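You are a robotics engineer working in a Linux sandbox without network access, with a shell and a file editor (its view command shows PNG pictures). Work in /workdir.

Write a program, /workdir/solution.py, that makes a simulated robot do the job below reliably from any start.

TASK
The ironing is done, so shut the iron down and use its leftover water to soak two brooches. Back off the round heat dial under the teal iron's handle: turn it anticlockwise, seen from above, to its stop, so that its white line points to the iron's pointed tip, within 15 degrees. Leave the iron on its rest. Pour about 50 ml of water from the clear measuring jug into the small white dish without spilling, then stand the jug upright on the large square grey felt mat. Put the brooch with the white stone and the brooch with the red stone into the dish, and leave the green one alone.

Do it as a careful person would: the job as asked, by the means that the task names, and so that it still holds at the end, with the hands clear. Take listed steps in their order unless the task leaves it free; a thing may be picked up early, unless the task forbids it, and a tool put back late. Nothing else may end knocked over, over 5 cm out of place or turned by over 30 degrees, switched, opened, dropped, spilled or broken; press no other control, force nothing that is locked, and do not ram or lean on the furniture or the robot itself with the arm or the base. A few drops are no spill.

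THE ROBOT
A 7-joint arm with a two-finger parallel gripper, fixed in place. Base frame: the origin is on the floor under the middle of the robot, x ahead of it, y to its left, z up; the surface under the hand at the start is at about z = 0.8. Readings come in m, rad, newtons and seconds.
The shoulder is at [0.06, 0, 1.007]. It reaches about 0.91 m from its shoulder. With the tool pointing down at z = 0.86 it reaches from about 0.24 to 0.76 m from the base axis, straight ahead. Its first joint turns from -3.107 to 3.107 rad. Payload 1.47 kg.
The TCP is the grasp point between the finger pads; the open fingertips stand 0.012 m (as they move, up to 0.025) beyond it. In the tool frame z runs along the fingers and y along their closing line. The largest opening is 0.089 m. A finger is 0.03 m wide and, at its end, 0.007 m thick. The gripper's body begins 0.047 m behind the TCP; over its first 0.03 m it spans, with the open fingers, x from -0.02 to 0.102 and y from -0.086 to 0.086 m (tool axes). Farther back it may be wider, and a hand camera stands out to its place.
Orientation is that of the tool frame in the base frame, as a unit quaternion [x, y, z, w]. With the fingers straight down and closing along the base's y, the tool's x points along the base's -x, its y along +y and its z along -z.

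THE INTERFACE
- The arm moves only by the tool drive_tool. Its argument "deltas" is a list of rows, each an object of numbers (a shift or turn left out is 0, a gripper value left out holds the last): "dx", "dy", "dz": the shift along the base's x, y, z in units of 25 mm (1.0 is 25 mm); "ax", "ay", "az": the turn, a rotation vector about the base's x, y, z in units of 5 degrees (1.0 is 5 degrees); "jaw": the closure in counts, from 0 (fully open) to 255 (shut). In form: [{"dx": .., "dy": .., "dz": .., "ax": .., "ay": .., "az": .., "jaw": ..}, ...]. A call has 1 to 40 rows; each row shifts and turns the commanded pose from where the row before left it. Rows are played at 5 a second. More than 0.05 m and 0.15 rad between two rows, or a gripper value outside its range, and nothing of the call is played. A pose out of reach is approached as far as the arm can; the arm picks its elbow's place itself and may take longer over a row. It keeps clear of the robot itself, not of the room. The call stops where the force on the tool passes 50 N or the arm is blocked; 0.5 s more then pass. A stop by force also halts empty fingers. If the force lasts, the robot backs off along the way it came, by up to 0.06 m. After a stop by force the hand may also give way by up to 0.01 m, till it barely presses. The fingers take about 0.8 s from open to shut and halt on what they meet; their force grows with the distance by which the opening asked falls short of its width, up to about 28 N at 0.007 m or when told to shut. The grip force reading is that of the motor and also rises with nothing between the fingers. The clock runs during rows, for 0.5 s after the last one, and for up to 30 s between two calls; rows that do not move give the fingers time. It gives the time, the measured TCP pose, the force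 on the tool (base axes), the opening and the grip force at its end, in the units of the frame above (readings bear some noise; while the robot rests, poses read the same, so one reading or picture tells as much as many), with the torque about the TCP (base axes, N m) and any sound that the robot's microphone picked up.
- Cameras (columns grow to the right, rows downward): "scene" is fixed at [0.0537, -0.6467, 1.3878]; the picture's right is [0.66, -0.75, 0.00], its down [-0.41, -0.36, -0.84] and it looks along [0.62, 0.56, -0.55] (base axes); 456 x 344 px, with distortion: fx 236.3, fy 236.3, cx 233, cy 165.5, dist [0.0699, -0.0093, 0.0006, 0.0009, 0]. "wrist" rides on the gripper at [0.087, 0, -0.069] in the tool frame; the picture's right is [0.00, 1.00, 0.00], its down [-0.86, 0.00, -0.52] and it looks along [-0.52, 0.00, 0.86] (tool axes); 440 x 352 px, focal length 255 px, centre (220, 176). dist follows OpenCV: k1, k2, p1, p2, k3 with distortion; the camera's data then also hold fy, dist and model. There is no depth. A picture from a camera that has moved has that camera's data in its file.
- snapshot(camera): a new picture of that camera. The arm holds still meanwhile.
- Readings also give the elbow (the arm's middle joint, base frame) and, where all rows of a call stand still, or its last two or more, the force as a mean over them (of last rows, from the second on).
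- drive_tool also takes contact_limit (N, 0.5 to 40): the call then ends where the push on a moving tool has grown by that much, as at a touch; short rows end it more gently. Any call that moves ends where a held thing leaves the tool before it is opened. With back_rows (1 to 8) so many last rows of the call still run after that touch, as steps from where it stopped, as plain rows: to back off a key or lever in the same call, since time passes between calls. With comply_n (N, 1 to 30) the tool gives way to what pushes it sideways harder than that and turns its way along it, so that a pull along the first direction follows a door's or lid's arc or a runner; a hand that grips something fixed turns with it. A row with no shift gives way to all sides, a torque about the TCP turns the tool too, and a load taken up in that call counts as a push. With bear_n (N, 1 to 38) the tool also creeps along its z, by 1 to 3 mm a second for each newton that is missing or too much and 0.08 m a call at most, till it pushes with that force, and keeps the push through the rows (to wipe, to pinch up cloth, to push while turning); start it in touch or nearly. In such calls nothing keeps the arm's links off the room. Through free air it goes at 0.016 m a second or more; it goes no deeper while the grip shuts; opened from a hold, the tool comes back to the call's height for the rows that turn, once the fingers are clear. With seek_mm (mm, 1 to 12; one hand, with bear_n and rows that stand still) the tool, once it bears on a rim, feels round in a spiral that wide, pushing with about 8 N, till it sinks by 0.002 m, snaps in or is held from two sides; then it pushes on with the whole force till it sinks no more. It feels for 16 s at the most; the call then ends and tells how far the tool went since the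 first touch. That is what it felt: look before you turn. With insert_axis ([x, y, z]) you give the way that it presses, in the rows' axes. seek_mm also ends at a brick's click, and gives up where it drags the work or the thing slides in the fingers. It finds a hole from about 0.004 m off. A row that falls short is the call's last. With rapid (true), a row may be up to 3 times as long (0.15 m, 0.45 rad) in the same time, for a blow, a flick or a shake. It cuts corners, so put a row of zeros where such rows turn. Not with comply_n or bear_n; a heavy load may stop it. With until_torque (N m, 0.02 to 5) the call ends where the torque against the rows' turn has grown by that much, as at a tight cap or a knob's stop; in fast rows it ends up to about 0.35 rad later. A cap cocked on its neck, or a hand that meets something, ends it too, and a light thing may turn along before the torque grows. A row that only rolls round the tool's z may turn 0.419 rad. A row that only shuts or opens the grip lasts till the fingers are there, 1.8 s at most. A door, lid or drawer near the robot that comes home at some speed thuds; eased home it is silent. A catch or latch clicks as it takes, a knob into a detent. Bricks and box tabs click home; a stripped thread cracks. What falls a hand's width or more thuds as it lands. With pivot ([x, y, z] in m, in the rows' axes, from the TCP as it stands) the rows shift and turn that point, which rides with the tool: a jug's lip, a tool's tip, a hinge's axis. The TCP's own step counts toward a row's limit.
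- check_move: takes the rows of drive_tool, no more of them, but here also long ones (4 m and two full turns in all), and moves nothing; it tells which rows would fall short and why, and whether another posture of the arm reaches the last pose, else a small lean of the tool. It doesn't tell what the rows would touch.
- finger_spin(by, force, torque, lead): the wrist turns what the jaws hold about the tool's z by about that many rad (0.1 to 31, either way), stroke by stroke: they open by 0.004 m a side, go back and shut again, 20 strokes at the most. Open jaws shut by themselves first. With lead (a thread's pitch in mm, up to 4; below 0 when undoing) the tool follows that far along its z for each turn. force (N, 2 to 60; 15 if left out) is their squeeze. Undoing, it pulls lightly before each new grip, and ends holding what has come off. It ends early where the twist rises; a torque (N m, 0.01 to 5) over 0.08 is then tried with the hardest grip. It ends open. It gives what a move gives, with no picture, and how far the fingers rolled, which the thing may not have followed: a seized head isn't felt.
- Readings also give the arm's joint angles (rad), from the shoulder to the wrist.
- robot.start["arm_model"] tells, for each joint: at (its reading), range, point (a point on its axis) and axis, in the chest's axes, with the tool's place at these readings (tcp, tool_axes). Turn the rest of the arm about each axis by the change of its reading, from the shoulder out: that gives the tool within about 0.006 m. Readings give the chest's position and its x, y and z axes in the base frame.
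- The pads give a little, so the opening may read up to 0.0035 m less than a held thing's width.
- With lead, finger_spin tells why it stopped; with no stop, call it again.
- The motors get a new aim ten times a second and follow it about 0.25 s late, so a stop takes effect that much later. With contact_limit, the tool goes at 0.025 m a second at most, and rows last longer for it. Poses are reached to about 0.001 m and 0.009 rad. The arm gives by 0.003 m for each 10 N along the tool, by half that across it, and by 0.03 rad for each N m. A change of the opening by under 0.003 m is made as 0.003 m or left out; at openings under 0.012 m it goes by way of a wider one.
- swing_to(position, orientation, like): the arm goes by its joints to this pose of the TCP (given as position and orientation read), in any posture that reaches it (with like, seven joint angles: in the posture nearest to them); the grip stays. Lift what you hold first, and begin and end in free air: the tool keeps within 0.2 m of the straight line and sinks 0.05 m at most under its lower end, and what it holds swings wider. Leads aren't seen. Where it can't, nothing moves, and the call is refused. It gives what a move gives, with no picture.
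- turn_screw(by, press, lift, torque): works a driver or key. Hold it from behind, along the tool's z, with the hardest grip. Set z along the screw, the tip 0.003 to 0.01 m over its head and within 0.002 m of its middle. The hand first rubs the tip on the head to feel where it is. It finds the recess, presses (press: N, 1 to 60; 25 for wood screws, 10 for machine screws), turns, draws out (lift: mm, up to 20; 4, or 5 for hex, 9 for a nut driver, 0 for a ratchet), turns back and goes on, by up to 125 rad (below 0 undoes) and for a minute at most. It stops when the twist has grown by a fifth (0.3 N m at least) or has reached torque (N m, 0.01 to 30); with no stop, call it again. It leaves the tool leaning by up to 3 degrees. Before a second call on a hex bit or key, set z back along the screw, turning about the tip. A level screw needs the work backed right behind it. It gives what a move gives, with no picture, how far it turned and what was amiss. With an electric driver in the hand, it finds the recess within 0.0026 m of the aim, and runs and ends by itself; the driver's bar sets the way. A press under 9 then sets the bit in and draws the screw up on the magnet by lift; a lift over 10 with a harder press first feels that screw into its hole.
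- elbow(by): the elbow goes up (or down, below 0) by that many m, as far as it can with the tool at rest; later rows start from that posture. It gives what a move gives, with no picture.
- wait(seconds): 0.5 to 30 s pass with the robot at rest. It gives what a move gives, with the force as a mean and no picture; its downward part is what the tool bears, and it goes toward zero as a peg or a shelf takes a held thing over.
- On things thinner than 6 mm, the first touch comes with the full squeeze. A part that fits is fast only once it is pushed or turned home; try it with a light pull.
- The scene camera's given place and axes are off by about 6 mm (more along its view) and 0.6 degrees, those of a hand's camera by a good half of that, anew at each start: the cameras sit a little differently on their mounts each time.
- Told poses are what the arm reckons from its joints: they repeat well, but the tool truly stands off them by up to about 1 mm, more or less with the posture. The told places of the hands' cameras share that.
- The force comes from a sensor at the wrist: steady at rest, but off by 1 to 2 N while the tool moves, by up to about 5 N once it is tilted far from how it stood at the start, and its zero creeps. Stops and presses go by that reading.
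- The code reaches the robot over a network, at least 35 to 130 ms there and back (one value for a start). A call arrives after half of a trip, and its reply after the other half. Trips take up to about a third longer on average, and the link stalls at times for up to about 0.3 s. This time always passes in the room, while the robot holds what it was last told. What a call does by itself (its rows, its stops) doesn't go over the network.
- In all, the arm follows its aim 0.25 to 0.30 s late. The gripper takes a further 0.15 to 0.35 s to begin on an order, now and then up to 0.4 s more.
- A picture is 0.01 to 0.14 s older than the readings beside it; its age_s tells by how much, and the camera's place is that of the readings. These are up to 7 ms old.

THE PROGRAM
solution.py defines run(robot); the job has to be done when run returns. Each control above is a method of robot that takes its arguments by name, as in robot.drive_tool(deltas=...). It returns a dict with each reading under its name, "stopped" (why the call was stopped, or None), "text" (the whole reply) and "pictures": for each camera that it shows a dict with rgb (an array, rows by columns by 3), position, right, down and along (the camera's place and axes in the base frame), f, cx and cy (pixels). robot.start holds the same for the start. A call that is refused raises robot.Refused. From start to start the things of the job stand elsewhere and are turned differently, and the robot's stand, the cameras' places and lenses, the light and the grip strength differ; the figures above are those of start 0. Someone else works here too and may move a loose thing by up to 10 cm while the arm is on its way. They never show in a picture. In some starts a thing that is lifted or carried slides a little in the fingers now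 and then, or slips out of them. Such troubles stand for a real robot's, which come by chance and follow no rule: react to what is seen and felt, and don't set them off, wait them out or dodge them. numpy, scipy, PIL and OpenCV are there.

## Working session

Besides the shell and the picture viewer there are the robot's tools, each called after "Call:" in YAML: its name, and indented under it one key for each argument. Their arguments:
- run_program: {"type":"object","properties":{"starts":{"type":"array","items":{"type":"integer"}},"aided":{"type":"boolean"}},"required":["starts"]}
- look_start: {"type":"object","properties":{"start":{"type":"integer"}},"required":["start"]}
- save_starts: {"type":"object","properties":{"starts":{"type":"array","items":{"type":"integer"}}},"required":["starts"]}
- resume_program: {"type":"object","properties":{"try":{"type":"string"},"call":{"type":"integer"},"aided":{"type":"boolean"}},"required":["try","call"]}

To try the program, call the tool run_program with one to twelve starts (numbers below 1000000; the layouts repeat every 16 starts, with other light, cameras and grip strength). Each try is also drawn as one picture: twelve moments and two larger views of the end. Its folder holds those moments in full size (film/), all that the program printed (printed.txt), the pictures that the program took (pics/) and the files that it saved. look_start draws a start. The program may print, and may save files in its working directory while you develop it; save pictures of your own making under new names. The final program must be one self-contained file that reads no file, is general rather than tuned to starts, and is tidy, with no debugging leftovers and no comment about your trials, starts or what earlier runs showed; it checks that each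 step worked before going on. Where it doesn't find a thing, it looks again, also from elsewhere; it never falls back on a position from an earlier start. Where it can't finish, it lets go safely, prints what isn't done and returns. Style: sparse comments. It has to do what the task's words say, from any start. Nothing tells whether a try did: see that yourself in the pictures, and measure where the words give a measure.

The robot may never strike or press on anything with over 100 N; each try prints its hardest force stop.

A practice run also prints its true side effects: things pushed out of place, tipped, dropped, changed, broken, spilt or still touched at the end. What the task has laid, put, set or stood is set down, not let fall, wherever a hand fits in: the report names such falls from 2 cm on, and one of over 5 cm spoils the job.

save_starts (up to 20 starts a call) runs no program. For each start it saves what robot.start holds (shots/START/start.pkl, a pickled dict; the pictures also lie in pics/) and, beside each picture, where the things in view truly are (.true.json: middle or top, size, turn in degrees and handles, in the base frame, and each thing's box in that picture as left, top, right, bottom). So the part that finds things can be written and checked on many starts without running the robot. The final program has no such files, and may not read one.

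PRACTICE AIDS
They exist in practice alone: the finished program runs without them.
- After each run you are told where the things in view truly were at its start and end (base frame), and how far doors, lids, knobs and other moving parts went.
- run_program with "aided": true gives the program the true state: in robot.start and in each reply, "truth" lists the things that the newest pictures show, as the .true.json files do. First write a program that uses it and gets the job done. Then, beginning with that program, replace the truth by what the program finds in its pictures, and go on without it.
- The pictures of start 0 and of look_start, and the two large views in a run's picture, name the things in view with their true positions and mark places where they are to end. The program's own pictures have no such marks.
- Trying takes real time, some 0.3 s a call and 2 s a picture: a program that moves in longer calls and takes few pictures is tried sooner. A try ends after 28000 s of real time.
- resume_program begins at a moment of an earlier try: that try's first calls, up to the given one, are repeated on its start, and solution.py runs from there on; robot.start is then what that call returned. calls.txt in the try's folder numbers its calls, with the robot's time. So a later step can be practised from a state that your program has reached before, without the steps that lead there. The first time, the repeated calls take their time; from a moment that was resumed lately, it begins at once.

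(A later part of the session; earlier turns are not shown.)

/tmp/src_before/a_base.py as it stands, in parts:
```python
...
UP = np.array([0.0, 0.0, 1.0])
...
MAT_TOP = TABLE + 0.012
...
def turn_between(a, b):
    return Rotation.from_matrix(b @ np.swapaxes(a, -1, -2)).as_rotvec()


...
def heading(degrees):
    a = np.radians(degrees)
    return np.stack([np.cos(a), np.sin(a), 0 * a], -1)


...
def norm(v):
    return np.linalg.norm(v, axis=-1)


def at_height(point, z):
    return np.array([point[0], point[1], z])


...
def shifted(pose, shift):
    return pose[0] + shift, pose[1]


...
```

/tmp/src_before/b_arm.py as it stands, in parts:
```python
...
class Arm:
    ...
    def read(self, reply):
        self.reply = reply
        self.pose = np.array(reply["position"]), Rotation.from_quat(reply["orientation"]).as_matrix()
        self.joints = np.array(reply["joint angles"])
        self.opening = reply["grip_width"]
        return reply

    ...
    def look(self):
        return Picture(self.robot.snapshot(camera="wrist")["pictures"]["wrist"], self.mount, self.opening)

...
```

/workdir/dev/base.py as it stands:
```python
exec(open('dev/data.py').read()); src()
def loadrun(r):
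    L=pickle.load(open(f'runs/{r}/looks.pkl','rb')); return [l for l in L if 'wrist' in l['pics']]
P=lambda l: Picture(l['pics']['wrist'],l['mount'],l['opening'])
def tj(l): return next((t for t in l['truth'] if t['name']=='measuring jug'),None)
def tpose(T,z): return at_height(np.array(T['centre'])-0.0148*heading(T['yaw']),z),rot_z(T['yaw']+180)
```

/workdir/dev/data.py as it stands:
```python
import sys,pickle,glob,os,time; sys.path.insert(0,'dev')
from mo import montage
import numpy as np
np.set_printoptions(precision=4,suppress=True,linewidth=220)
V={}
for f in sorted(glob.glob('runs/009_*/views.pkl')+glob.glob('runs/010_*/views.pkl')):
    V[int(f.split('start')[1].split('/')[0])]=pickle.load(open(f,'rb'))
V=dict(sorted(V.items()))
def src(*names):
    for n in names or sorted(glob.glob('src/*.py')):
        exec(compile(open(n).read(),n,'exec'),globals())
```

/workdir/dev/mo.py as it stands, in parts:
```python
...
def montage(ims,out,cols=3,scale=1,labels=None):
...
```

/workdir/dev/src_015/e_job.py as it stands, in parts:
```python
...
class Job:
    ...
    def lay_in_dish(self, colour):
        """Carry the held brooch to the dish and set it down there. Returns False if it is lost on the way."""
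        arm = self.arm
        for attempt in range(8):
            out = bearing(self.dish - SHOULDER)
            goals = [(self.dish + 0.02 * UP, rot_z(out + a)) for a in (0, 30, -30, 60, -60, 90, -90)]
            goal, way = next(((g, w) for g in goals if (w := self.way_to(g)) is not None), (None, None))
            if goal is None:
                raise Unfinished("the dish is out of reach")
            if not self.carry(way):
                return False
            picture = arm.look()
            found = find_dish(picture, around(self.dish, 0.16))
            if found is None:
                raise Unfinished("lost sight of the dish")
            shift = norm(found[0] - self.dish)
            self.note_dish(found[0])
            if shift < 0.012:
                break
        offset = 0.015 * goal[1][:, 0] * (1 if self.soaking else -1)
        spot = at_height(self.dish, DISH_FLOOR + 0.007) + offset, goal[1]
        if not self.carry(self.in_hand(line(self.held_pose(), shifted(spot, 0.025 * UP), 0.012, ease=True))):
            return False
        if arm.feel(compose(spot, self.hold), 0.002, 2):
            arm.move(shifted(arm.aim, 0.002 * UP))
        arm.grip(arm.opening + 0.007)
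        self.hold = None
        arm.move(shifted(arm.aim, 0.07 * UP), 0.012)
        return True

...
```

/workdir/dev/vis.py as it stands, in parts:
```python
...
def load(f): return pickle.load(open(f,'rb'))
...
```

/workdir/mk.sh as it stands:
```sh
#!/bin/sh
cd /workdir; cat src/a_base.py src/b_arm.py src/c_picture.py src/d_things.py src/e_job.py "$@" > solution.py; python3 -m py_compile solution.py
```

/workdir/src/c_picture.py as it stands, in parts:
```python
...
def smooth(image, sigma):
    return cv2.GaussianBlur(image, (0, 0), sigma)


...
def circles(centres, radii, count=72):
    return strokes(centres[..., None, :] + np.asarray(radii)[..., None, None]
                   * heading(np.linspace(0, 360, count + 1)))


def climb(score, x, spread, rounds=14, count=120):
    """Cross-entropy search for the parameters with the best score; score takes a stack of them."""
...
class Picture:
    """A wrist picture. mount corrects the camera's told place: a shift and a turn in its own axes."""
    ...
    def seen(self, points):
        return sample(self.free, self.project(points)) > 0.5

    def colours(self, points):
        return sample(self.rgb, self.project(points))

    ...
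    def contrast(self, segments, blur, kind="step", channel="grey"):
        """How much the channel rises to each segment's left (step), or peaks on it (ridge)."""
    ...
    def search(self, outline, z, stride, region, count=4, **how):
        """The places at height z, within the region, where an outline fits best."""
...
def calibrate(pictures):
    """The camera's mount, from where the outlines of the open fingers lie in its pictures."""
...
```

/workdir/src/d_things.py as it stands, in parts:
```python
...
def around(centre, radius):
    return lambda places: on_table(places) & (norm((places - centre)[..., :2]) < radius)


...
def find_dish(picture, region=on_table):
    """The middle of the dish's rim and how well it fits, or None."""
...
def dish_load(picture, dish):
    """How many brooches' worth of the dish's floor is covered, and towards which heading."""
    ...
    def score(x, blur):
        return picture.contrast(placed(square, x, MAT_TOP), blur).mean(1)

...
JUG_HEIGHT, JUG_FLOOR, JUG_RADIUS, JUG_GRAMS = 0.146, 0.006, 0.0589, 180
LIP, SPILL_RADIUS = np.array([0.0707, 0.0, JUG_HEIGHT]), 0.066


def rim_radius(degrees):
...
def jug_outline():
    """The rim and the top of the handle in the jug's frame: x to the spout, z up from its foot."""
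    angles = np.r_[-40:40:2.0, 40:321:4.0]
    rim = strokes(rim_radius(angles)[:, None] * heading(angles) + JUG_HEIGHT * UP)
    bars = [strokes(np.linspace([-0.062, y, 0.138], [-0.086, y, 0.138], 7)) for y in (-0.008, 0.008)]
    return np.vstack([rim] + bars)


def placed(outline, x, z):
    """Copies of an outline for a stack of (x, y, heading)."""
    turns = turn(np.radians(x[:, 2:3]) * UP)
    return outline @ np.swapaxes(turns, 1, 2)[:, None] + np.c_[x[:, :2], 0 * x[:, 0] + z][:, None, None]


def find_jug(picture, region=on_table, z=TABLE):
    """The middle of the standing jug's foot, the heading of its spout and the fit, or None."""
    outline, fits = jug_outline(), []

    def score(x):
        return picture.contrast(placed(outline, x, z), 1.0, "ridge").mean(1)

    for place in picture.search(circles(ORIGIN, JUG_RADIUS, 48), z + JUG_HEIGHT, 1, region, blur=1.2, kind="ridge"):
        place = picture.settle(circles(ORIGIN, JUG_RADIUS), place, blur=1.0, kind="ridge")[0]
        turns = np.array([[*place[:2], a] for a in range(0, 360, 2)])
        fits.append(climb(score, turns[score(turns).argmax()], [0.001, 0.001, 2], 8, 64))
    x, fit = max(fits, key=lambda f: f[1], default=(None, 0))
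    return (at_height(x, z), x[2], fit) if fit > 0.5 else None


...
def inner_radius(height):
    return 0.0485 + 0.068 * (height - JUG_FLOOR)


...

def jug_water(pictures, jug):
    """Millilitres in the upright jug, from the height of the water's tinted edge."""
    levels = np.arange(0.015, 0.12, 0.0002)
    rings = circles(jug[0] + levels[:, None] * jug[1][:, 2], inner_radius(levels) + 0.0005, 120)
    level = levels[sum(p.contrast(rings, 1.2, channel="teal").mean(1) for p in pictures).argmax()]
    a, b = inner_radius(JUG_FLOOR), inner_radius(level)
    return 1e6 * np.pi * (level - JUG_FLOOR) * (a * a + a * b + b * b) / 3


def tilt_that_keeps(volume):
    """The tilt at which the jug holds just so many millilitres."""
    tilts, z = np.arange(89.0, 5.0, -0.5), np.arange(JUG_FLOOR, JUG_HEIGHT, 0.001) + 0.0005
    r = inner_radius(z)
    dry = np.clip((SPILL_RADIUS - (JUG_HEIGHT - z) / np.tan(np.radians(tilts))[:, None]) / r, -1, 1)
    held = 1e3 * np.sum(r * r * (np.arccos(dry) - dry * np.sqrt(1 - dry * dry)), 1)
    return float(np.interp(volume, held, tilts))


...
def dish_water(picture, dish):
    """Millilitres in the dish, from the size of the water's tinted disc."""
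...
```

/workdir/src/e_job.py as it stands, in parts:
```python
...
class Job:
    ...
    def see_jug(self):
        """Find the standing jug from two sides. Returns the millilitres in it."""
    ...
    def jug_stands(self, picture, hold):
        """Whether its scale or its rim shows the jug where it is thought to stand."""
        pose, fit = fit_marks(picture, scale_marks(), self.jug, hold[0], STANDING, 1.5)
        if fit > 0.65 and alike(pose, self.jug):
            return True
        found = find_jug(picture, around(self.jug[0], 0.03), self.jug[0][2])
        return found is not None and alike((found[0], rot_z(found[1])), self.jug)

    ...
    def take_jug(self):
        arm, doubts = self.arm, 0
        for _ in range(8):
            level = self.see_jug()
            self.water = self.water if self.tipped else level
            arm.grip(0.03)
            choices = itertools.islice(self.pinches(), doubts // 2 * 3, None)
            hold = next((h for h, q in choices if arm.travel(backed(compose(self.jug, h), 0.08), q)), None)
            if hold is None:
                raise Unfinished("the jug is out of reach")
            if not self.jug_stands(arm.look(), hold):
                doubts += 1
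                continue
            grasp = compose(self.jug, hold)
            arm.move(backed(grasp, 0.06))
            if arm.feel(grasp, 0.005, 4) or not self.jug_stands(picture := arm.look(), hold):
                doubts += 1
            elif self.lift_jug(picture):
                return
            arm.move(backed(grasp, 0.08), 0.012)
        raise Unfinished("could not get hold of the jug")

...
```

```bash
cd /workdir && cat > dev/plain.py <<'E'
exec(open('dev/base.py').read())
import json
from PIL import Image
def pics(r):
    out=[]
    for f in sorted(glob.glob(f'runs/{r}/pics/*_wrist.png'))[1:]:
        d=json.load(open(f[:-4]+'.json')); d['rgb']=np.array(Image.open(f).convert('RGB')); d['n']=int(f.split('/')[-1][:3]); out.append(d)
    mount,fit=calibrate([Picture(d,np.zeros(6)) for d in out[:3]])
    return {d['n']:d for d in out},mount
E
cat > /tmp/t.py <<'E'
exec(open('dev/plain.py').read())
D,mount=pics('024_start118')
jug=tpose(dict(centre=[.57,-.223,.884],yaw=-82),MAT_TOP)
print(jug[0])
for n in (158,160,162,165,167,169,180):
    p=Picture(D[n],mount,0.03)
    outline=jug_outline()
    sc=lambda x:p.contrast(placed(outline,x,MAT_TOP),1.0,'ridge').mean(1)
    x,f=climb(sc,[*jug[0][:2],98],[.002,.002,3],8,64)
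    s=''
    for b in (0.8,1.0,1.3,1.6):
      for ch,k in (('grey','ridge'),('grey','step'),('teal','step')):
        s+=f" {p.contrast(placed(outline,x[None],MAT_TOP),b,k,ch).mean():.2f}"
      s+=' |'
    levels=np.arange(0.015,0.12,0.0005)
    rings=circles(jug[0]+levels[:,None]*UP,inner_radius(levels)+.0005,120)
    c=p.contrast(rings,1.2,channel='teal').mean(1)
    print(n,x,round(f,2),s,'water',levels[c.argmax()].round(4),c.max().round(2),find_jug(p,around(jug[0],.14),MAT_TOP))
E
python3 /tmp/t.py
```

```text
[ 0.5679 -0.2083  0.812 ]
158 [  0.5686  -0.2063 100.6043] 0.41  0.37 0.02 0.09 | 0.41 0.01 0.11 | 0.44 0.01 0.14 | 0.45 0.00 0.17 | water 0.042 1.04 (array([ 0.5175, -0.3366,  0.812 ]), np.float64(150.90644826431395), 0.5201519418998346)
160 [ 0.5705 -0.2093 93.9845] 0.5  0.46 -0.41 0.08 | 0.50 -0.46 0.10 | 0.55 -0.53 0.14 | 0.58 -0.57 0.17 | water 0.0425 1.39 (array([ 0.5706, -0.2093,  0.812 ]), np.float64(94.03801691874784), 0.5040279046883559)
162 [ 0.5708 -0.2091 95.5095] 0.46  0.42 -0.15 0.06 | 0.46 -0.18 0.08 | 0.50 -0.23 0.10 | 0.51 -0.27 0.13 | water 0.045 1.21 None
165 [ 0.5703 -0.2088 94.7826] 0.45  0.42 -0.17 0.05 | 0.45 -0.19 0.07 | 0.47 -0.21 0.10 | 0.46 -0.23 0.13 | water 0.0455 0.79 None
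167 [ 0.5709 -0.2109 81.7342] 0.46  0.42 -0.26 0.08 | 0.46 -0.31 0.10 | 0.52 -0.38 0.14 | 0.56 -0.43 0.17 | water 0.042 1.41 None
169 [ 0.5715 -0.2076 99.5757] 0.38  0.36 -0.08 0.11 | 0.38 -0.09 0.13 | 0.38 -0.11 0.17 | 0.35 -0.12 0.20 | water 0.0455 0.71 None
180 [ 0.5706 -0.2083 95.193 ] 0.19  0.18 -0.11 0.07 | 0.19 -0.13 0.08 | 0.21 -0.16 0.10 | 0.22 -0.18 0.12 | water 0.0425 0.39 None
```

```bash
cd /workdir && cat > /tmp/t2.py <<'E'
exec(open('dev/plain.py').read())
from multiprocessing import Pool
def one(s):
    r=f'024_start{s}'
    D,mount=pics(r)
    ns=sorted(D)
    s_=f'{s}: '
    for n in ns[:13]:
        p=Picture(D[n],mount,0.06)
        f=find_jug(p)
        if f is not None:
            levels=np.arange(0.015,0.12,0.0005)
            rings=circles(f[0]+levels[:,None]*UP,inner_radius(levels)+.0005,120)
            c=p.contrast(rings,1.2,channel='teal').mean(1)
            s_+=f" {n}:({f[0][0]:.2f},{f[0][1]:.2f}) {f[2]:.2f}/{c.max():.2f}"
    return s_
with Pool(2) as P_: print('\n'.join(P_.map(one,range(112,124))))
E
time OMP_NUM_THREADS=1 python3 /tmp/t2.py
```

```text
112:  2:(0.36,0.03) 0.54/0.07 5:(0.56,-0.28) 0.66/0.01 7:(0.62,0.47) 1.88/1.28 10:(0.62,0.47) 0.98/1.36 14:(0.70,0.20) 1.01/0.61 17:(0.71,0.20) 0.79/0.50 62:(0.70,0.20) 0.92/0.55 65:(0.61,0.47) 2.35/2.24 68:(0.62,0.47) 2.46/2.31 72:(0.61,0.47) 1.92/1.11 89:(0.22,-0.31) 0.62/0.37
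113:  4:(0.66,-0.35) 0.58/0.05 7:(0.58,0.50) 1.21/0.68 10:(0.58,0.50) 0.67/0.68 14:(0.70,0.24) 0.75/0.43 17:(0.70,0.25) 0.67/0.44 62:(0.71,0.24) 0.56/0.55 65:(0.58,0.50) 1.70/1.44 68:(0.58,0.50) 1.71/1.51 72:(0.58,0.50) 0.79/0.76
114:  5:(0.58,-0.39) 0.78/0.31 7:(0.55,0.50) 1.61/1.12 10:(0.55,0.50) 0.98/0.91 14:(0.70,0.25) 0.83/0.66 17:(0.70,0.25) 0.78/0.55 62:(0.68,0.24) 0.69/0.67 65:(0.55,0.50) 2.14/1.96 68:(0.55,0.50) 2.35/1.96 72:(0.54,0.50) 0.73/1.06
115:  2:(0.36,0.04) 0.59/0.11 4:(0.68,0.12) 0.79/0.68 7:(0.58,0.38) 2.17/1.88 10:(0.57,0.38) 1.50/0.70 13:(0.70,0.15) 0.91/0.59 17:(0.70,0.15) 0.80/0.64 62:(0.70,0.14) 0.73/0.65 65:(0.57,0.38) 2.07/2.01 68:(0.58,0.38) 2.39/2.09 71:(0.58,0.38) 1.23/1.21
116:  2:(0.36,0.04) 0.53/0.11 5:(0.48,-0.40) 0.81/0.42 7:(0.63,0.45) 2.37/1.51 10:(0.63,0.45) 1.50/1.58 14:(0.69,0.19) 0.81/0.85 17:(0.66,0.19) 0.88/0.78 62:(0.69,0.19) 0.79/0.78 65:(0.63,0.45) 2.54/2.37 68:(0.63,0.45) 2.72/2.43 72:(0.63,0.45) 2.19/1.28 81:(0.65,0.43) 0.51/0.50 87:(0.46,0.05) 0.69/0.16
117:  5:(0.56,-0.28) 0.62/0.04 7:(0.61,0.44) 2.01/1.09 10:(0.61,0.44) 1.57/1.17 14:(0.61,0.44) 0.63/0.60 17:(0.70,0.20) 0.72/0.51 62:(0.69,0.19) 0.75/0.82 65:(0.61,0.44) 1.87/1.75 68:(0.61,0.44) 2.14/1.82 72:(0.61,0.44) 2.00/0.97
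118:  7:(0.65,0.40) 1.66/1.04 10:(0.64,0.40) 1.56/1.05 12:(0.64,0.41) 1.47/0.97 16:(0.64,0.41) 0.97/0.25 19:(0.64,0.41) 0.88/0.25 64:(0.64,0.41) 1.02/0.33 68:(0.64,0.40) 1.28/1.31 70:(0.64,0.40) 1.70/1.52 76:(0.64,0.40) 1.18/0.94 85:(0.69,0.42) 0.53/0.28
119:  5:(0.70,-0.34) 0.51/0.33 7:(0.47,0.45) 0.84/0.56 10:(0.78,0.44) 0.75/0.33 14:(0.70,0.20) 0.85/0.57 17:(0.70,0.20) 0.85/0.50 62:(0.71,0.19) 0.70/0.63 66:(0.47,0.45) 2.08/2.06 68:(0.47,0.45) 2.42/2.14 72:(0.47,0.45) 0.61/1.28
120:  2:(0.36,0.06) 0.52/-0.01 5:(0.70,-0.34) 0.58/0.37 7:(0.47,0.45) 0.74/0.61 10:(0.47,0.45) 1.20/1.77 13:(0.78,0.44) 0.84/0.45 17:(0.70,0.20) 1.02/0.70 20:(0.70,0.20) 0.89/0.55 65:(0.71,0.20) 0.77/0.69 68:(0.47,0.45) 2.08/2.34 71:(0.47,0.45) 2.23/2.42 74:(0.46,0.45) 0.77/1.30
121:  5:(0.59,-0.37) 0.71/0.17 7:(0.67,0.49) 2.26/1.13 10:(0.67,0.49) 1.78/1.17 14:(0.69,0.25) 0.64/0.69 17:(0.70,0.25) 0.73/0.44 61:(0.71,0.25) 0.61/0.60 67:(0.67,0.49) 2.20/1.84 69:(0.67,0.49) 1.93/1.39 73:(0.67,0.48) 0.83/1.02 83:(0.66,0.57) 0.67/0.36 87:(0.21,0.33) 0.66/0.16
122:  5:(0.48,-0.40) 0.67/0.13 7:(0.57,0.45) 1.55/1.29 10:(0.78,0.44) 0.79/0.37 14:(0.69,0.19) 0.65/0.73 17:(0.70,0.20) 0.84/0.52 62:(0.69,0.19) 0.70/0.73 66:(0.57,0.45) 2.07/2.05 68:(0.57,0.45) 2.34/2.14 72:(0.57,0.45) 0.67/1.23 86:(0.21,0.43) 0.58/0.36
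123:  2:(0.36,0.05) 0.57/-0.10 5:(0.57,-0.37) 0.65/0.09 7:(0.55,0.42) 1.92/1.79 10:(0.55,0.41) 0.93/0.68 14:(0.70,0.20) 1.06/0.76 17:(0.70,0.20) 0.92/0.60 62:(0.71,0.19) 0.81/0.72 65:(0.55,0.42) 2.46/2.29 68:(0.55,0.42) 2.53/2.42 72:(0.54,0.42) 0.98/1.68 75:(0.54,0.41) 0.75/1.25 81:(0.60,0.44) 0.75/0.38 89:(0.32,0.30) 0.78/0.50
real	1m33.052s
user	3m1.086s
sys	0m2.011s
```

```bash
cd /workdir && python3 - <<'E'
import re
p='src/d_things.py'; s=open(p).read()
old=s[s.index('def jug_water(pictures, jug):'):s.index('def tilt_that_keeps')]
new='''def water_edge(pictures, jug):
    """The height of the water's tinted edge in the upright jug, and how clearly it shows."""
    levels = np.arange(0.015, 0.12, 0.0002)
    rings = circles(jug[0] + levels[:, None] * jug[1][:, 2], inner_radius(levels) + 0.0005, 120)
    fit = np.mean([p.contrast(rings, 1.2, channel="teal").mean(1) for p in pictures], 0)
    return levels[fit.argmax()], fit.max()


def jug_water(pictures, jug):
    """Millilitres in the upright jug."""
    level = water_edge(pictures, jug)[0]
    a, b = inner_radius(JUG_FLOOR), inner_radius(level)
    return 1e6 * np.pi * (level - JUG_FLOOR) * (a * a + a * b + b * b) / 3


'''
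s=s.replace(old,new); open(p,'w').write(s)
E
cat > /tmp/t3.py <<'E'
exec(open('dev/base.py').read())
import re
rows=[]
for d in sorted(glob.glob('runs/0*/log.txt')):
    r=d.split('/')[1]
    if int(r[:3])<15: continue
    t=open(d).read().splitlines()
    try: L={l['n']:l for l in loadrun(r)}
    except Exception: continue
    for i,x in enumerate(t):
        if '< lower_jug' in x:
            for y in t[i:i+14]:
                m=re.search(r'marks <pic (\d+)> fit ([\d.]+)',y)
                if m:
                    l=L[int(m.group(1))]; p=P(l); jug=l['jug']
                    w=water_edge([p],jug)[1]
                    off=[max(water_edge([p],shifted(jug,o*heading(a)))[1] for a in range(0,360,45)) for o in (0.02,0.04)]
                    f=find_jug(p,around(jug[0],.03),jug[0][2])
                    print(r,'z',jug[0][2],'marks',m.group(2),'rim',None if f is None else round(f[2],2),f'water {w:.2f} off {off[0]:.2f} {off[1]:.2f}')
                    break
E
time python3 /tmp/t3.py
```

```text
018_start48 z 0.8 marks 1.56 rim 0.92 water 1.06 off 0.58 0.24
018_start49 z 0.812 marks 1.49 rim 0.74 water 1.23 off 0.72 0.30
018_start50 z 0.812 marks 1.41 rim 0.8 water 0.73 off 0.51 0.35
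018_start51 z 0.812 marks 1.41 rim None water 1.02 off 0.45 0.32
018_start52 z 0.812 marks 1.65 rim 0.55 water 0.96 off 0.58 0.33
018_start53 z 0.812 marks 1.07 rim 0.52 water 0.99 off 0.56 0.34
018_start54 z 0.8 marks 0.86 rim 1.62 water 0.84 off 0.66 0.26
018_start54 z 0.812 marks 1.32 rim 0.51 water 0.84 off 0.40 0.26
018_start55 z 0.812 marks 1.95 rim 0.69 water 1.37 off 0.69 0.37
018_start56 z 0.812 marks 1.67 rim 0.84 water 1.25 off 0.59 0.35
018_start57 z 0.8 marks 1.49 rim 0.97 water 0.99 off 0.60 0.30
018_start57 z 0.812 marks 1.12 rim None water 0.79 off 0.53 0.34
018_start58 z 0.812 marks 1.67 rim None water 1.02 off 0.42 0.29
019_start64 z 0.8 marks 1.40 rim 1.15 water 1.00 off 0.67 0.20
019_start64 z 0.812 marks 1.85 rim 0.76 water 1.08 off 0.69 0.33
019_start67 z 0.8 marks 1.90 rim 0.57 water 0.78 off 0.62 0.33
019_start67 z 0.812 marks 1.93 rim 0.64 water 1.21 off 0.57 0.33
019_start68 z 0.812 marks 1.56 rim 0.73 water 1.04 off 0.54 0.32
019_start70 z 0.8 marks 0.95 rim 2.12 water 0.50 off 0.61 0.38
019_start70 z 0.812 marks 1.91 rim 0.67 water 0.54 off 0.71 0.29
019_start71 z 0.8 marks 1.83 rim 0.9 water 1.51 off 0.97 0.55
019_start71 z 0.812 marks 1.25 rim 0.78 water 1.51 off 0.65 0.39
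019_start73 z 0.812 marks 2.28 rim 0.89 water 1.64 off 0.87 0.48
019_start75 z 0.812 marks 1.06 rim None water 1.47 off 0.71 0.36
019_start76 z 0.8 marks 1.24 rim 0.95 water 0.91 off 0.66 0.32
019_start76 z 0.812 marks 1.94 rim 0.71 water 0.99 off 0.57 0.34
019_start77 z 0.8 marks 1.28 rim 1.02 water 1.05 off 0.70 0.30
019_start77 z 0.812 marks 1.98 rim 1.13 water 1.08 off 0.79 0.40
019_start78 z 0.812 marks 1.81 rim 0.66 water 1.36 off 0.71 0.45
019_start79 z 0.8 marks 1.55 rim 0.58 water 1.56 off 0.90 0.48
019_start79 z 0.812 marks 1.69 rim 1.0 water 1.27 off 0.63 0.39
019_start91 z 0.8 marks 1.32 rim 0.64 water 1.03 off 0.81 0.40
019_start91 z 0.812 marks 1.27 rim 0.73 water 1.02 off 0.53 0.29
020_start80 z 0.812 marks 2.04 rim 1.28 water 1.49 off 0.81 0.51
020_start81 z 0.812 marks 1.84 rim None water 1.23 off 0.50 0.42
020_start82 z 0.812 marks 1.20 rim 0.62 water 0.82 off 0.44 0.29
020_start84 z 0.812 marks 1.57 rim 0.91 water 1.12 off 0.53 0.34
020_start85 z 0.812 marks 1.08 rim 0.56 water 0.72 off 0.46 0.24
020_start86 z 0.812 marks 0.70 rim 0.59 water 1.27 off 0.63 0.28
020_start87 z 0.812 marks 1.51 rim None water 1.05 off 0.46 0.26
020_start88 z 0.812 marks 1.55 rim 0.81 water 0.73 off 0.49 0.33
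020_start89 z 0.812 marks 1.80 rim 0.78 water 1.06 off 0.57 0.40
020_start90 z 0.812 marks 1.87 rim 0.61 water 1.62 off 0.69 0.41
020_start92 z 0.812 marks 1.92 rim 0.84 water 1.33 off 0.59 0.37
real	0m16.246s
user	0m15.312s
sys	0m0.966s
```

```bash
cd /workdir && python3 - <<'E'
p='src/d_things.py'; s=open(p).read()
old='''        fits.append(climb(score, turns[score(turns).argmax()], [0.001, 0.001, 2], 8, 64))
    x, fit = max(fits, key=lambda f: f[1], default=(None, 0))
    return (at_height(x, z), x[2], fit) if fit > 0.5 else None
'''
new='''        x, fit = climb(score, turns[score(turns).argmax()], [0.001, 0.001, 2], 8, 64)
        # Against the grey mat the rim is faint, so clearly seen water counts as well.
        water = water_edge([picture], (at_height(x, z), np.eye(3)))[1]
        fits.append((x, fit + 0.5 * max(water - CLEAR_WATER, 0)))
    x, fit = max(fits, key=lambda f: f[1], default=(None, 0))
    return (at_height(x, z), x[2], fit) if fit > 0.5 else None
'''
assert old in s; s=s.replace(old,new)
s=s.replace('''LIP, SPILL_RADIUS = np.array([0.0707, 0.0, JUG_HEIGHT]), 0.066
''','''LIP, SPILL_RADIUS = np.array([0.0707, 0.0, JUG_HEIGHT]), 0.066
CLEAR_WATER = 0.68
''')
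open(p,'w').write(s)
p='src/e_job.py'; s=open(p).read()
old='''        if not self.jug_stands(arm.look(), hold):
            self.see_jug()
        return norm'''
new='''        picture = arm.look()
        if water_edge([picture], self.jug)[1] < CLEAR_WATER and not self.jug_stands(picture, hold):
            self.see_jug()
        return norm'''
assert old in s; s=s.replace(old,new); open(p,'w').write(s)
E
cat > /tmp/t.py <<'E'
exec(open('dev/plain.py').read())
D,mount=pics('024_start118')
jug=tpose(dict(centre=[.57,-.223,.884],yaw=-82),MAT_TOP)
for n in (158,160,162,165,167,169,180):
    p=Picture(D[n],mount,0.03)
    t=time.time(); print(n,find_jug(p,around(jug[0],.14),MAT_TOP),round(time.time()-t,2))
E
python3 /tmp/t.py
cat > dev/verify.py <<'E'
exec(open('dev/plain.py').read())
from multiprocessing import Pool
def one(r):
    D,mount=pics(r); ns=sorted(D); dish=None; out=[]; last=None; wet=None
    for n in ns:
        p=Picture(D[n],mount,0.04)
        if dish is None or n==ns[-1]:
            if n in ns[:4]:
                f=find_dish(Picture(D[n],mount)); dish=f[0] if f else None
            continue
        if norm(p.position-dish)>0.36: continue
        f=find_dish(p,around(dish,.16))
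        if f is None or not p.seen(circles(f[0],0.05,24)[:,0]).mean()>0.7: continue
        dish=f[0]; w=dish_water(p,dish); ld=dish_load(p,dish)[0]
        out.append(f"{n}:{w:.0f}/{ld:.1f}")
        span=np.arange(-.09,.09,.0009); pts=np.stack(np.broadcast_arrays(span[None,:],-span[:,None],0.),-1)+at_height(dish,.815)
        im=p.colours(pts); im=np.clip(im*min(2,170/np.percentile(im,90)),0,255).astype(np.uint8)
        last=im
        if ld<0.3 and w>0: wet=im
    calls=open(f'runs/{r}/calls.txt').read().splitlines()
    return r,f"{r[9:]} [{calls[-1].split()[0]} calls {calls[-1].split()[1]} s] "+' '.join(out)+' '+open(f'runs/{r}/printed.txt').read().strip()[:100],wet,last
rs=[d[5:] for a in sys.argv[1:] for d in sorted(glob.glob('runs/'+a+'*'))]
with Pool(2) as pool: R=pool.map(one,rs)
z=np.zeros((200,200,3),np.uint8)
for r in R: print(r[1])
montage([z if im is None else im for r in R for im in r[2:]],'out/a.png',8,1,[r[0][9:] for r in R for _ in (0,1)])
E
time OMP_NUM_THREADS=1 python3 dev/verify.py 024
```

```text
158 (array([ 0.5175, -0.3366,  0.812 ]), np.float64(150.90644826431395), 0.5201519418998346) 0.86
160 (array([ 0.5706, -0.2093,  0.812 ]), np.float64(94.03801691874784), np.float64(0.6924268665987474)) 0.7
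162 (array([ 0.5708, -0.2091,  0.812 ]), np.float64(95.46789439720214), np.float64(0.713843477549077)) 0.71
165 (array([ 0.5686, -0.2068,  0.812 ]), np.float64(96.22146558912665), np.float64(0.5076328229953887)) 0.55
167 (array([ 0.5711, -0.2108,  0.812 ]), np.float64(138.133881226978), np.float64(0.7975068629509927)) 0.54
169 None 0.42
180 None 0.4
112 [171 calls 337.3 s] 89:0/0.0 111:26/1.4 131:49/0.0 164:64/1.2 183:64/1.2 185:65/1.5 
113 [144 calls 284.8 s] 85:0/0.0 102:29/0.0 122:50/0.0 158:66/1.2 
114 [143 calls 289.8 s] 88:0/0.0 106:29/0.0 123:46/0.0 156:61/1.2 
115 [143 calls 271.6 s] 85:0/0.0 103:38/0.0 120:51/0.0 150:50/0.7 155:67/1.1 168:68/2.6 
116 [188 calls 352.3 s] 87:0/0.0 105:30/0.0 120:34/0.0 137:39/0.0 154:40/0.0 170:48/0.0 199:46/2.3 205:64/1.1 
117 [140 calls 284.6 s] 85:0/0.0 102:29/0.0 117:48/0.0 147:47/2.2 153:63/1.2 
118 [156 calls 311.3 s] 112:0/0.0 127:42/0.0 142:63/0.0 Stopped: could not find the jug. Not done: stand the jug on the mat; soak the white brooch; soak the
119 [165 calls 327.8 s] 174:46/2.2 179:63/1.2 
120 [148 calls 296.6 s] 90:0/0.0 110:25/1.0 129:48/0.0 156:46/2.4 161:63/1.2 
121 [165 calls 311.8 s] 87:0/0.0 103:20/0.0 120:46/0.0 152:46/2.5 157:63/1.2 174:64/1.2 176:63/1.3 178:63/1.7 
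122 [177 calls 359.1 s] 177:60/1.2 206:61/2.8 
123 [171 calls 339.2 s] 89:0/0.0 107:30/0.0 122:44/0.0 137:44/0.0 154:48/0.0 187:64/1.2 
real	0m14.989s
user	0m25.982s
sys	0m0.600s
```

View /workdir/out/a.png

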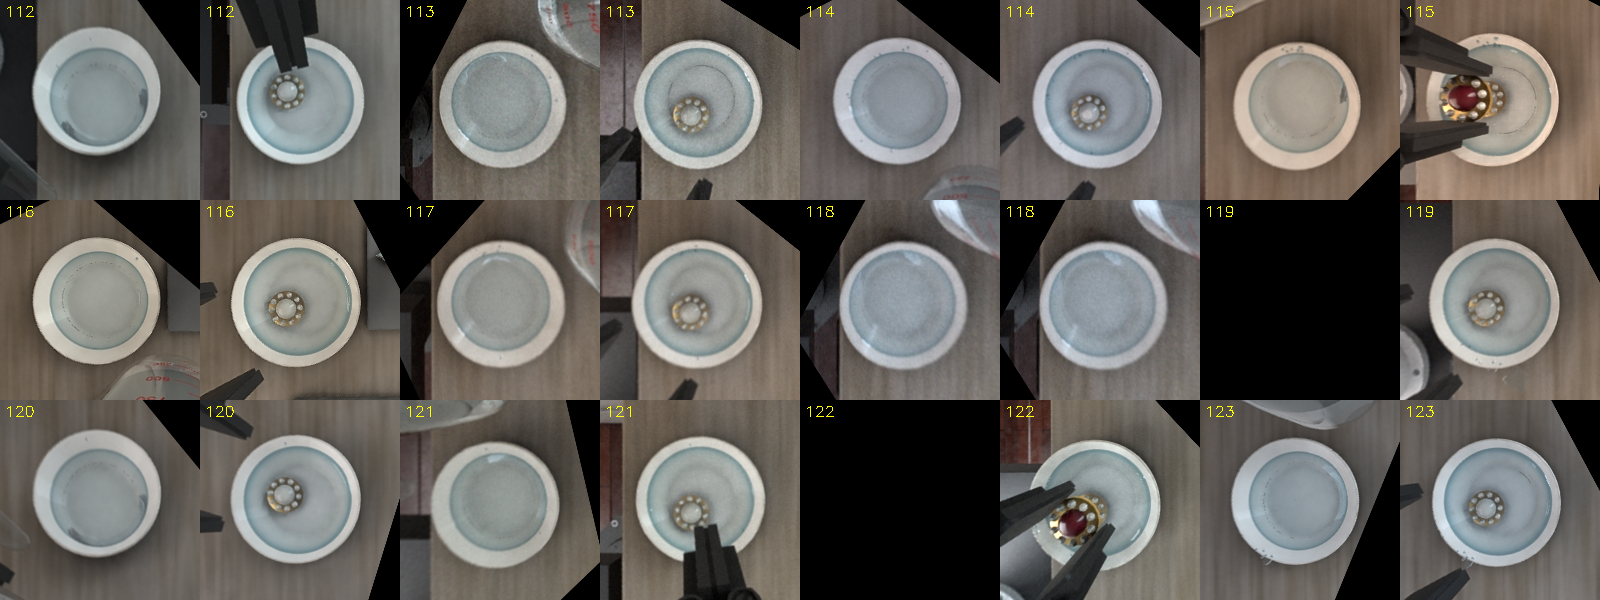

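```bash
cd /workdir && sed -i 's/if dish is None or n==ns\[-1\]:/if dish is None:/; s/>0.36: continue/>0.42: continue/; s/mean()>0.7: continue/mean()>0.5: continue/' dev/verify.py && OMP_NUM_THREADS=1 python3 dev/verify.py 024 && cp out/a.png out/b.png && cat > /tmp/m.py <<'E'
exec(open('dev/plain.py').read())
D,mount=pics('024_start118')
ns=[n for n in D if 85<=n<=142]
for n in ns:
    p=Picture(D[n],mount,0.006); print(n,p.tcp,np.degrees(turn_between(Picture(D[112],mount).tool,p.tool)).round(2), np.degrees(norm(turn_between(Picture(D[112],mount).tool,p.tool))).round(2))
montage([D[n]['rgb'] for n in ns[-16:]],'out/a.png',4,1,[str(n) for n in ns[-16:]])
E
python3 /tmp/m.py; sed -n 60,96p runs/024_start118/calls.txt | paste - - - -
```

```text
112 [171 calls 337.3 s] 89:0/0.0 111:26/1.4 131:49/0.0 159:46/2.3 164:64/1.2 183:64/1.2 185:65/1.5 201:63/3.0 206:70/2.3 
113 [144 calls 284.8 s] 85:0/0.0 102:29/0.0 122:50/0.0 152:50/2.4 158:66/1.2 171:67/2.8 177:73/2.5 
114 [143 calls 289.8 s] 88:0/0.0 106:29/0.0 123:46/0.0 151:44/2.4 156:61/1.2 170:62/2.7 175:68/2.5 
115 [143 calls 271.6 s] 85:0/0.0 103:38/0.0 120:51/0.0 150:50/0.7 155:67/1.1 168:68/2.6 174:73/2.3 
116 [188 calls 352.3 s] 87:0/0.0 105:30/0.0 120:34/0.0 137:39/0.0 154:40/0.0 170:48/0.0 199:46/2.3 205:64/1.1 208:64/1.1 218:63/2.7 223:70/2.4 
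117 [140 calls 284.6 s] 85:0/0.0 102:29/0.0 117:48/0.0 147:47/2.2 153:63/1.2 166:63/2.6 172:70/2.4 
118 [156 calls 311.3 s] 112:0/0.0 127:42/0.0 142:63/0.0 Stopped: could not find the jug. Not done: stand the jug on the mat; soak the white brooch; soak the
119 [165 calls 327.8 s] 86:0/0.0 106:26/0.0 126:37/0.0 145:48/0.0 174:46/2.2 179:63/1.2 192:62/1.7 199:69/2.4 
120 [148 calls 296.6 s] 90:0/0.0 110:25/1.0 129:48/0.0 156:46/2.4 161:63/1.2 175:62/2.9 180:69/2.4 
121 [165 calls 311.8 s] 87:0/0.0 103:20/0.0 120:46/0.0 152:46/2.5 157:63/1.2 174:64/1.2 176:63/1.3 178:63/1.7 193:63/2.9 199:69/2.5 
122 [177 calls 359.1 s] 86:0/0.0 106:31/1.0 123:42/0.0 141:47/0.0 171:44/2.5 177:60/1.2 206:61/2.8 212:67/2.5 
123 [171 calls 339.2 s] 89:0/0.0 107:30/0.0 122:44/0.0 137:44/0.0 154:48/0.0 182:47/2.5 187:64/1.2 200:64/2.8 206:70/2.4 
85 [0.6574 0.3473 0.9521] [ 0.95  1.69 38.46] 38.51
91 [0.6367 0.3654 1.0664] [ 39.96  23.06 -70.45] 84.21
94 [0.5805 0.3876 1.0572] [  66.94   -3.68 -126.79] 143.42
99 [0.6457 0.3387 1.0065] [ 1.04  1.64 35.18] 35.23
102 [0.6591 0.3449 0.9281] [ 1.03  1.64 35.14] 35.19
108 [0.6586 0.3453 0.9521] [ 0.97  1.67 35.13] 35.19
112 [0.289  0.3563 0.9707] [-0. -0.  0.] 0.0
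115 [0.2642 0.2146 0.9515] [-31.96 -38.93   0.  ] 50.37
118 [0.2608 0.2172 0.9472] [-36.19 -42.95   0.99] 56.17
120 [0.2602 0.2181 0.943 ] [-35.32 -44.12  -1.26] 56.53
122 [0.2602 0.218  0.943 ] [-35.32 -44.12  -1.26] 56.53
124 [0.2602 0.218  0.943 ] [-35.32 -44.13  -1.26] 56.54
127 [0.289  0.3541 0.9702] [ 1.18  0.67 -1.67] 2.15
130 [0.2622 0.2139 0.9504] [-32.58 -39.21  -1.05] 50.99
132 [0.2595 0.2173 0.9475] [-36.34 -42.02   0.14] 55.55
135 [0.2573 0.218  0.9431] [-36.16 -44.38  -2.1 ] 57.29
137 [0.2574 0.218  0.943 ] [-36.16 -44.39  -2.11] 57.29
139 [0.2574 0.2179 0.943 ] [-36.16 -44.4   -2.11] 57.3
142 [0.2868 0.3562 0.969 ] [ 1.07  0.52 -3.43] 3.62
60 125.0 s snapshot	61 126.7 s wait	62 128.4 s drive_tool	63 131.0 s drive_tool
64 132.6 s wait	65 132.7 s snapshot	66 136.2 s drive_tool	67 137.9 s drive_tool
68 140.5 s drive_tool	69 143.3 s swing_to	70 143.4 s snapshot	71 147.0 s swing_to
72 147.1 s snapshot	73 148.8 s drive_tool	74 150.4 s swing_to	75 154.9 s swing_to
76 155.0 s snapshot	77 156.3 s drive_tool	78 159.3 s drive_tool	79 159.4 s snapshot
80 161.1 s wait	81 162.8 s drive_tool	82 165.4 s drive_tool	83 167.0 s wait
84 167.0 s snapshot	85 167.5 s check_move	86 174.3 s drive_tool	87 174.4 s snapshot
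88 174.8 s check_move	89 182.2 s drive_tool	90 182.3 s snapshot	91 184.9 s drive_tool
92 185.0 s snapshot	93 188.9 s drive_tool	94 188.9 s snapshot	95 190.5 s wait
96 190.6 s snapshot			
```

View /workdir/out/b.png

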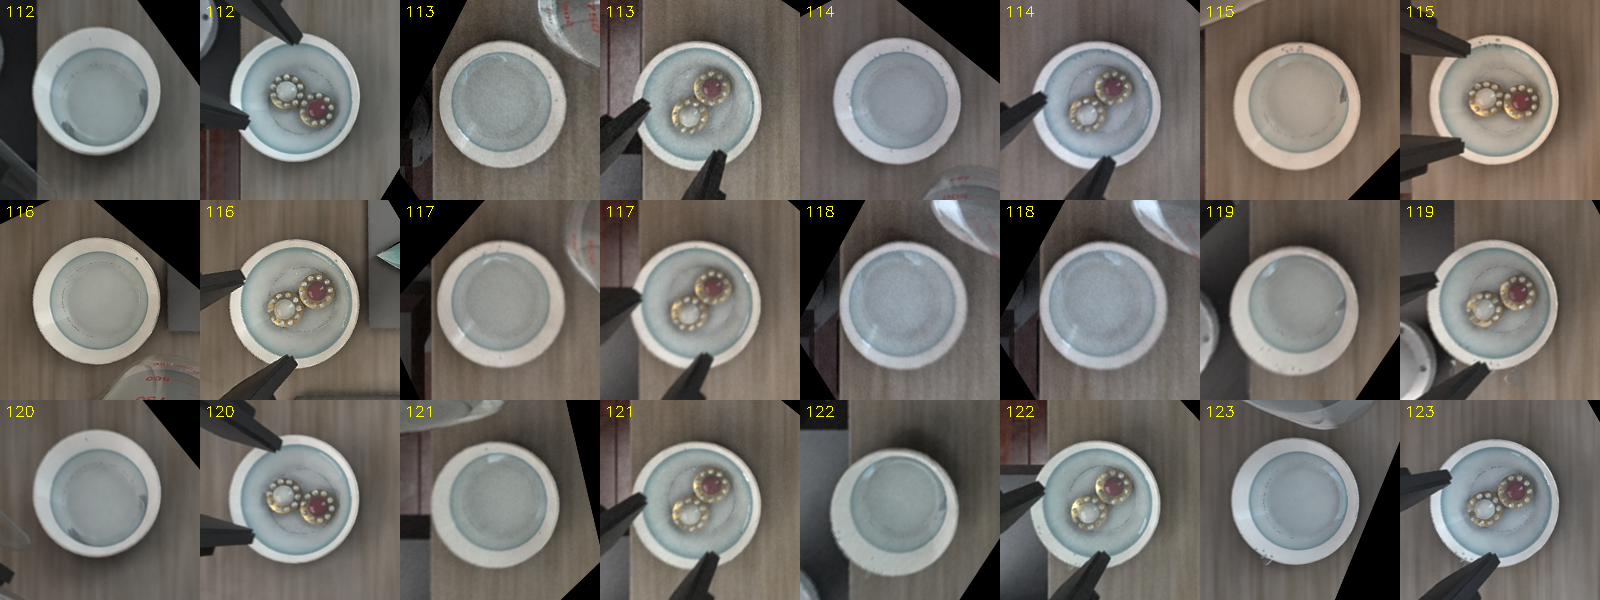

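View /workdir/out/a.png

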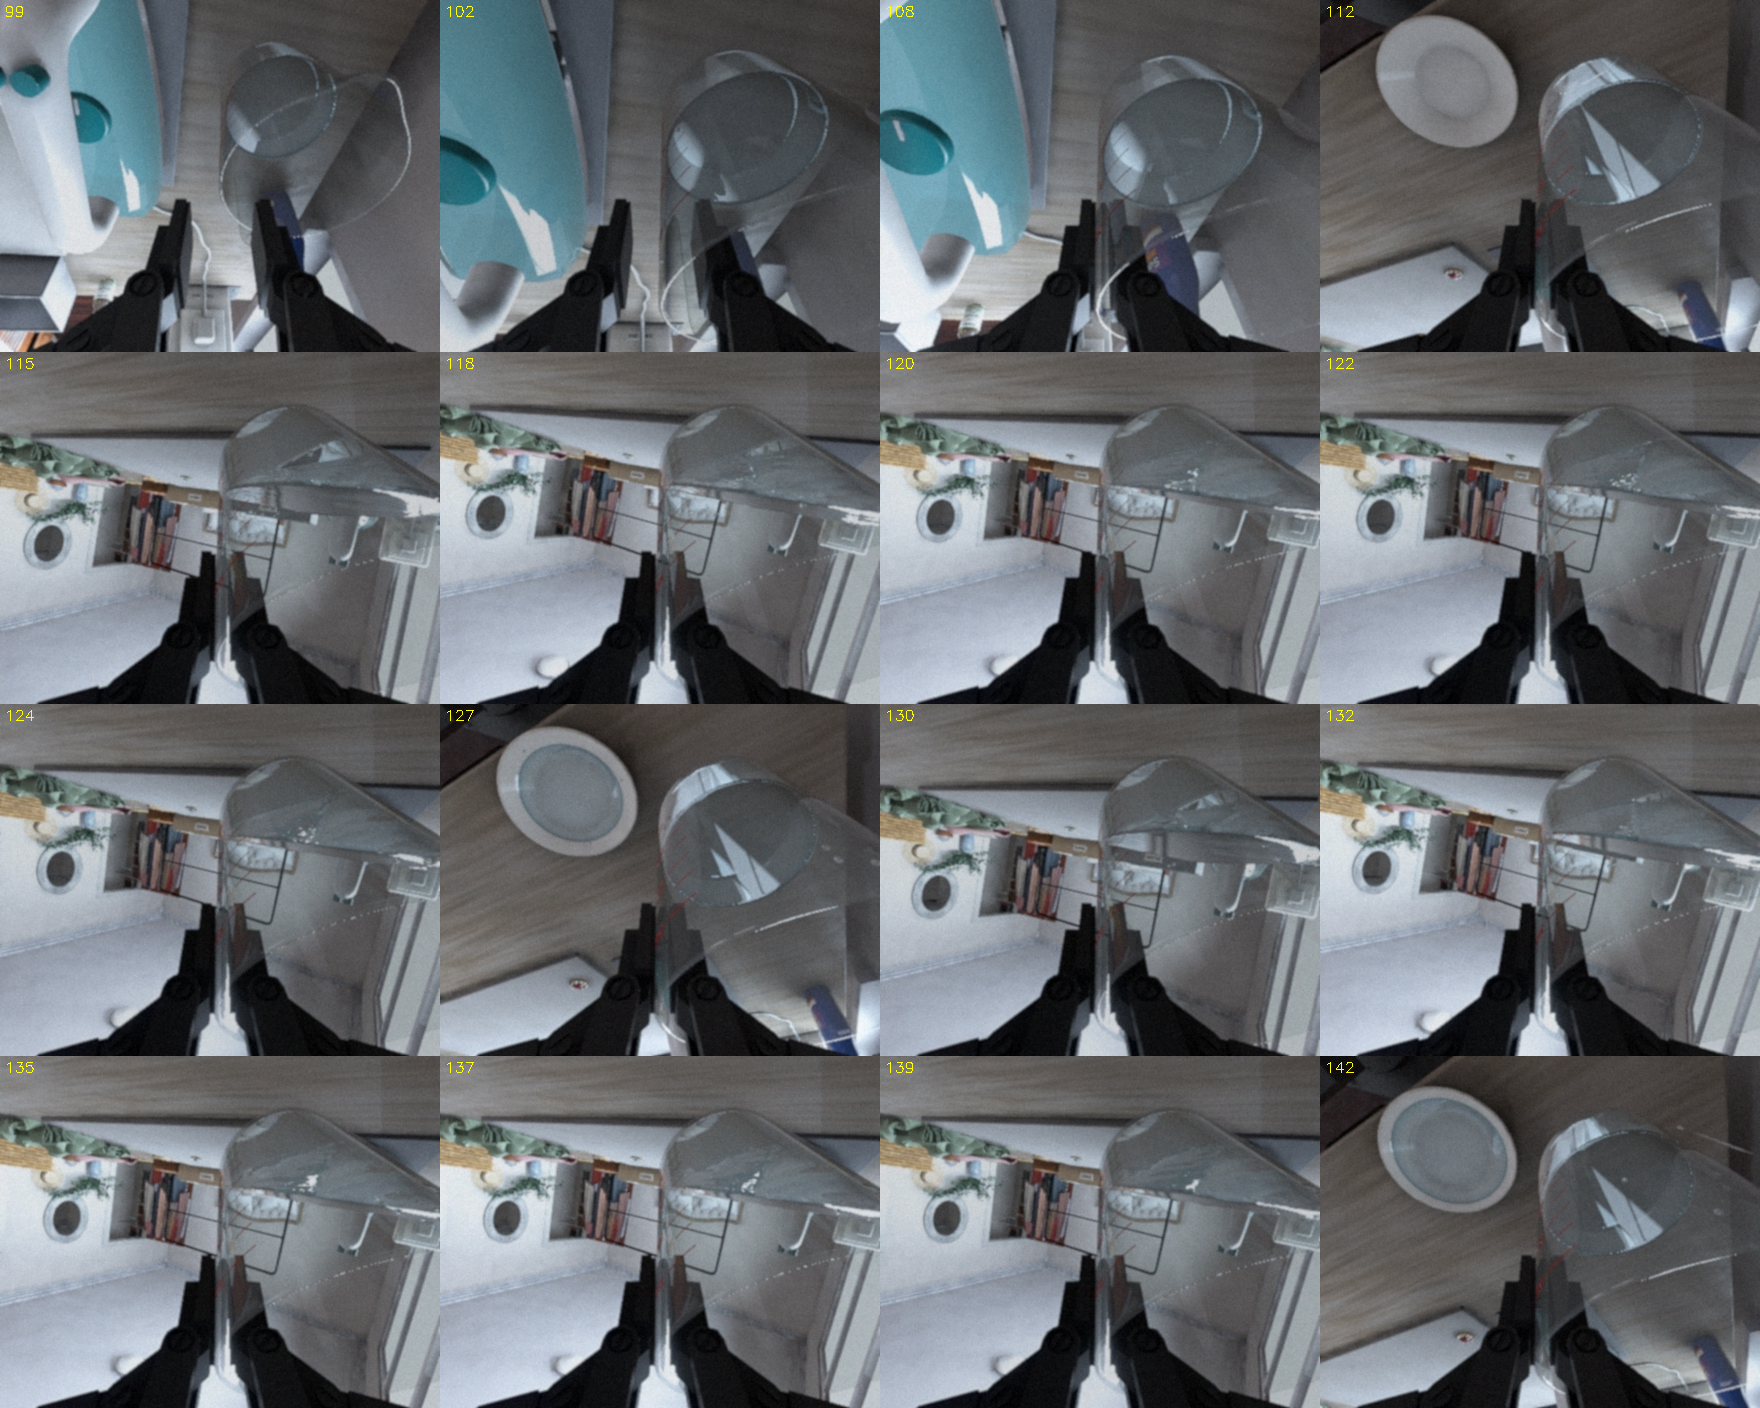

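```bash
cd /workdir && ls shots | wc -l && ls shots | tr '\n' ' ' && cat > dev/sharp.py <<'E'
exec(open('dev/plain.py').read())
def quality(f):
    d=json.load(open(f[:-4]+'.json')); rgb=np.array(Image.open(f).convert('RGB')).astype(np.float32); g=rgb.mean(2)
    g1=np.hypot(*np.gradient(smooth(g,0.7))); g2=np.hypot(*np.gradient(smooth(g,2.0)))
    top=g2>np.percentile(g2,97); top&=g1==ndimage.maximum_filter(g1,3)
    ratio=np.median(g1[top]/g2[top])
    red=rgb@np.float32([1,-.6,-.4]); noise=1.48*np.median(np.abs(red-smooth(red,1.5)))
    sat=np.median(np.ptp(rgb,axis=2)[g>30]/g[g>30])
    return ratio,noise,np.median(g),sat
F={}
for f in glob.glob('shots/*/pics/000_wrist.png'): F[int(f.split('/')[1])]=f
for f in glob.glob('runs/*/pics/000_wrist.png'): F[int(f.split('/')[1].split('start')[1])]=f
Q={s:quality(f) for s,f in F.items()}
pickle.dump(Q,open('out/quality.pkl','wb'))
for k,name,sg in ((0,'sharp',1),(1,'noise',-1),(2,'bright',1),(2,'bright',-1),(3,'sat',1)):
    o=sorted(Q,key=lambda s:sg*Q[s][k]); print(name,'median',np.median([q[k] for q in Q.values()]).round(2),' '.join(f'{s}:{Q[s][k]:.2f}' for s in o[:14]))
print(len(Q),np.round(Q[118],2))
E
python3 dev/sharp.py
```

```text
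16
0 1 10 11 12 13 14 15 2 3 4 5 6 7 8 9 sharp median 2.29 118:1.76 117:1.78 9:1.89 27:1.91 53:1.96 54:1.96 121:1.98 114:1.99 35:2.00 4:2.00 32:2.05 28:2.07 89:2.07 18:2.09
noise median 0.85 113:1.30 23:1.30 87:1.29 85:1.28 58:1.27 88:1.27 46:1.23 29:1.23 1:1.21 40:1.16 45:1.16 118:1.15 51:1.12 41:1.08
bright median 101.67 0:71.00 27:72.67 45:74.67 51:77.00 3:79.67 82:80.33 36:80.67 67:81.33 90:82.67 59:83.00 117:84.00 71:85.67 119:86.00 89:86.00
bright median 101.67 115:134.00 120:133.67 7:124.33 73:123.67 6:123.00 112:122.33 87:122.00 40:122.00 75:121.67 78:121.67 92:120.67 58:120.33 84:119.00 123:119.00
sat median 0.1 50:0.06 40:0.06 8:0.06 13:0.06 122:0.07 35:0.07 6:0.07 113:0.07 2:0.07 88:0.07 112:0.08 68:0.08 121:0.08 118:0.08
85 [ 1.76  1.15 88.    0.08]
```

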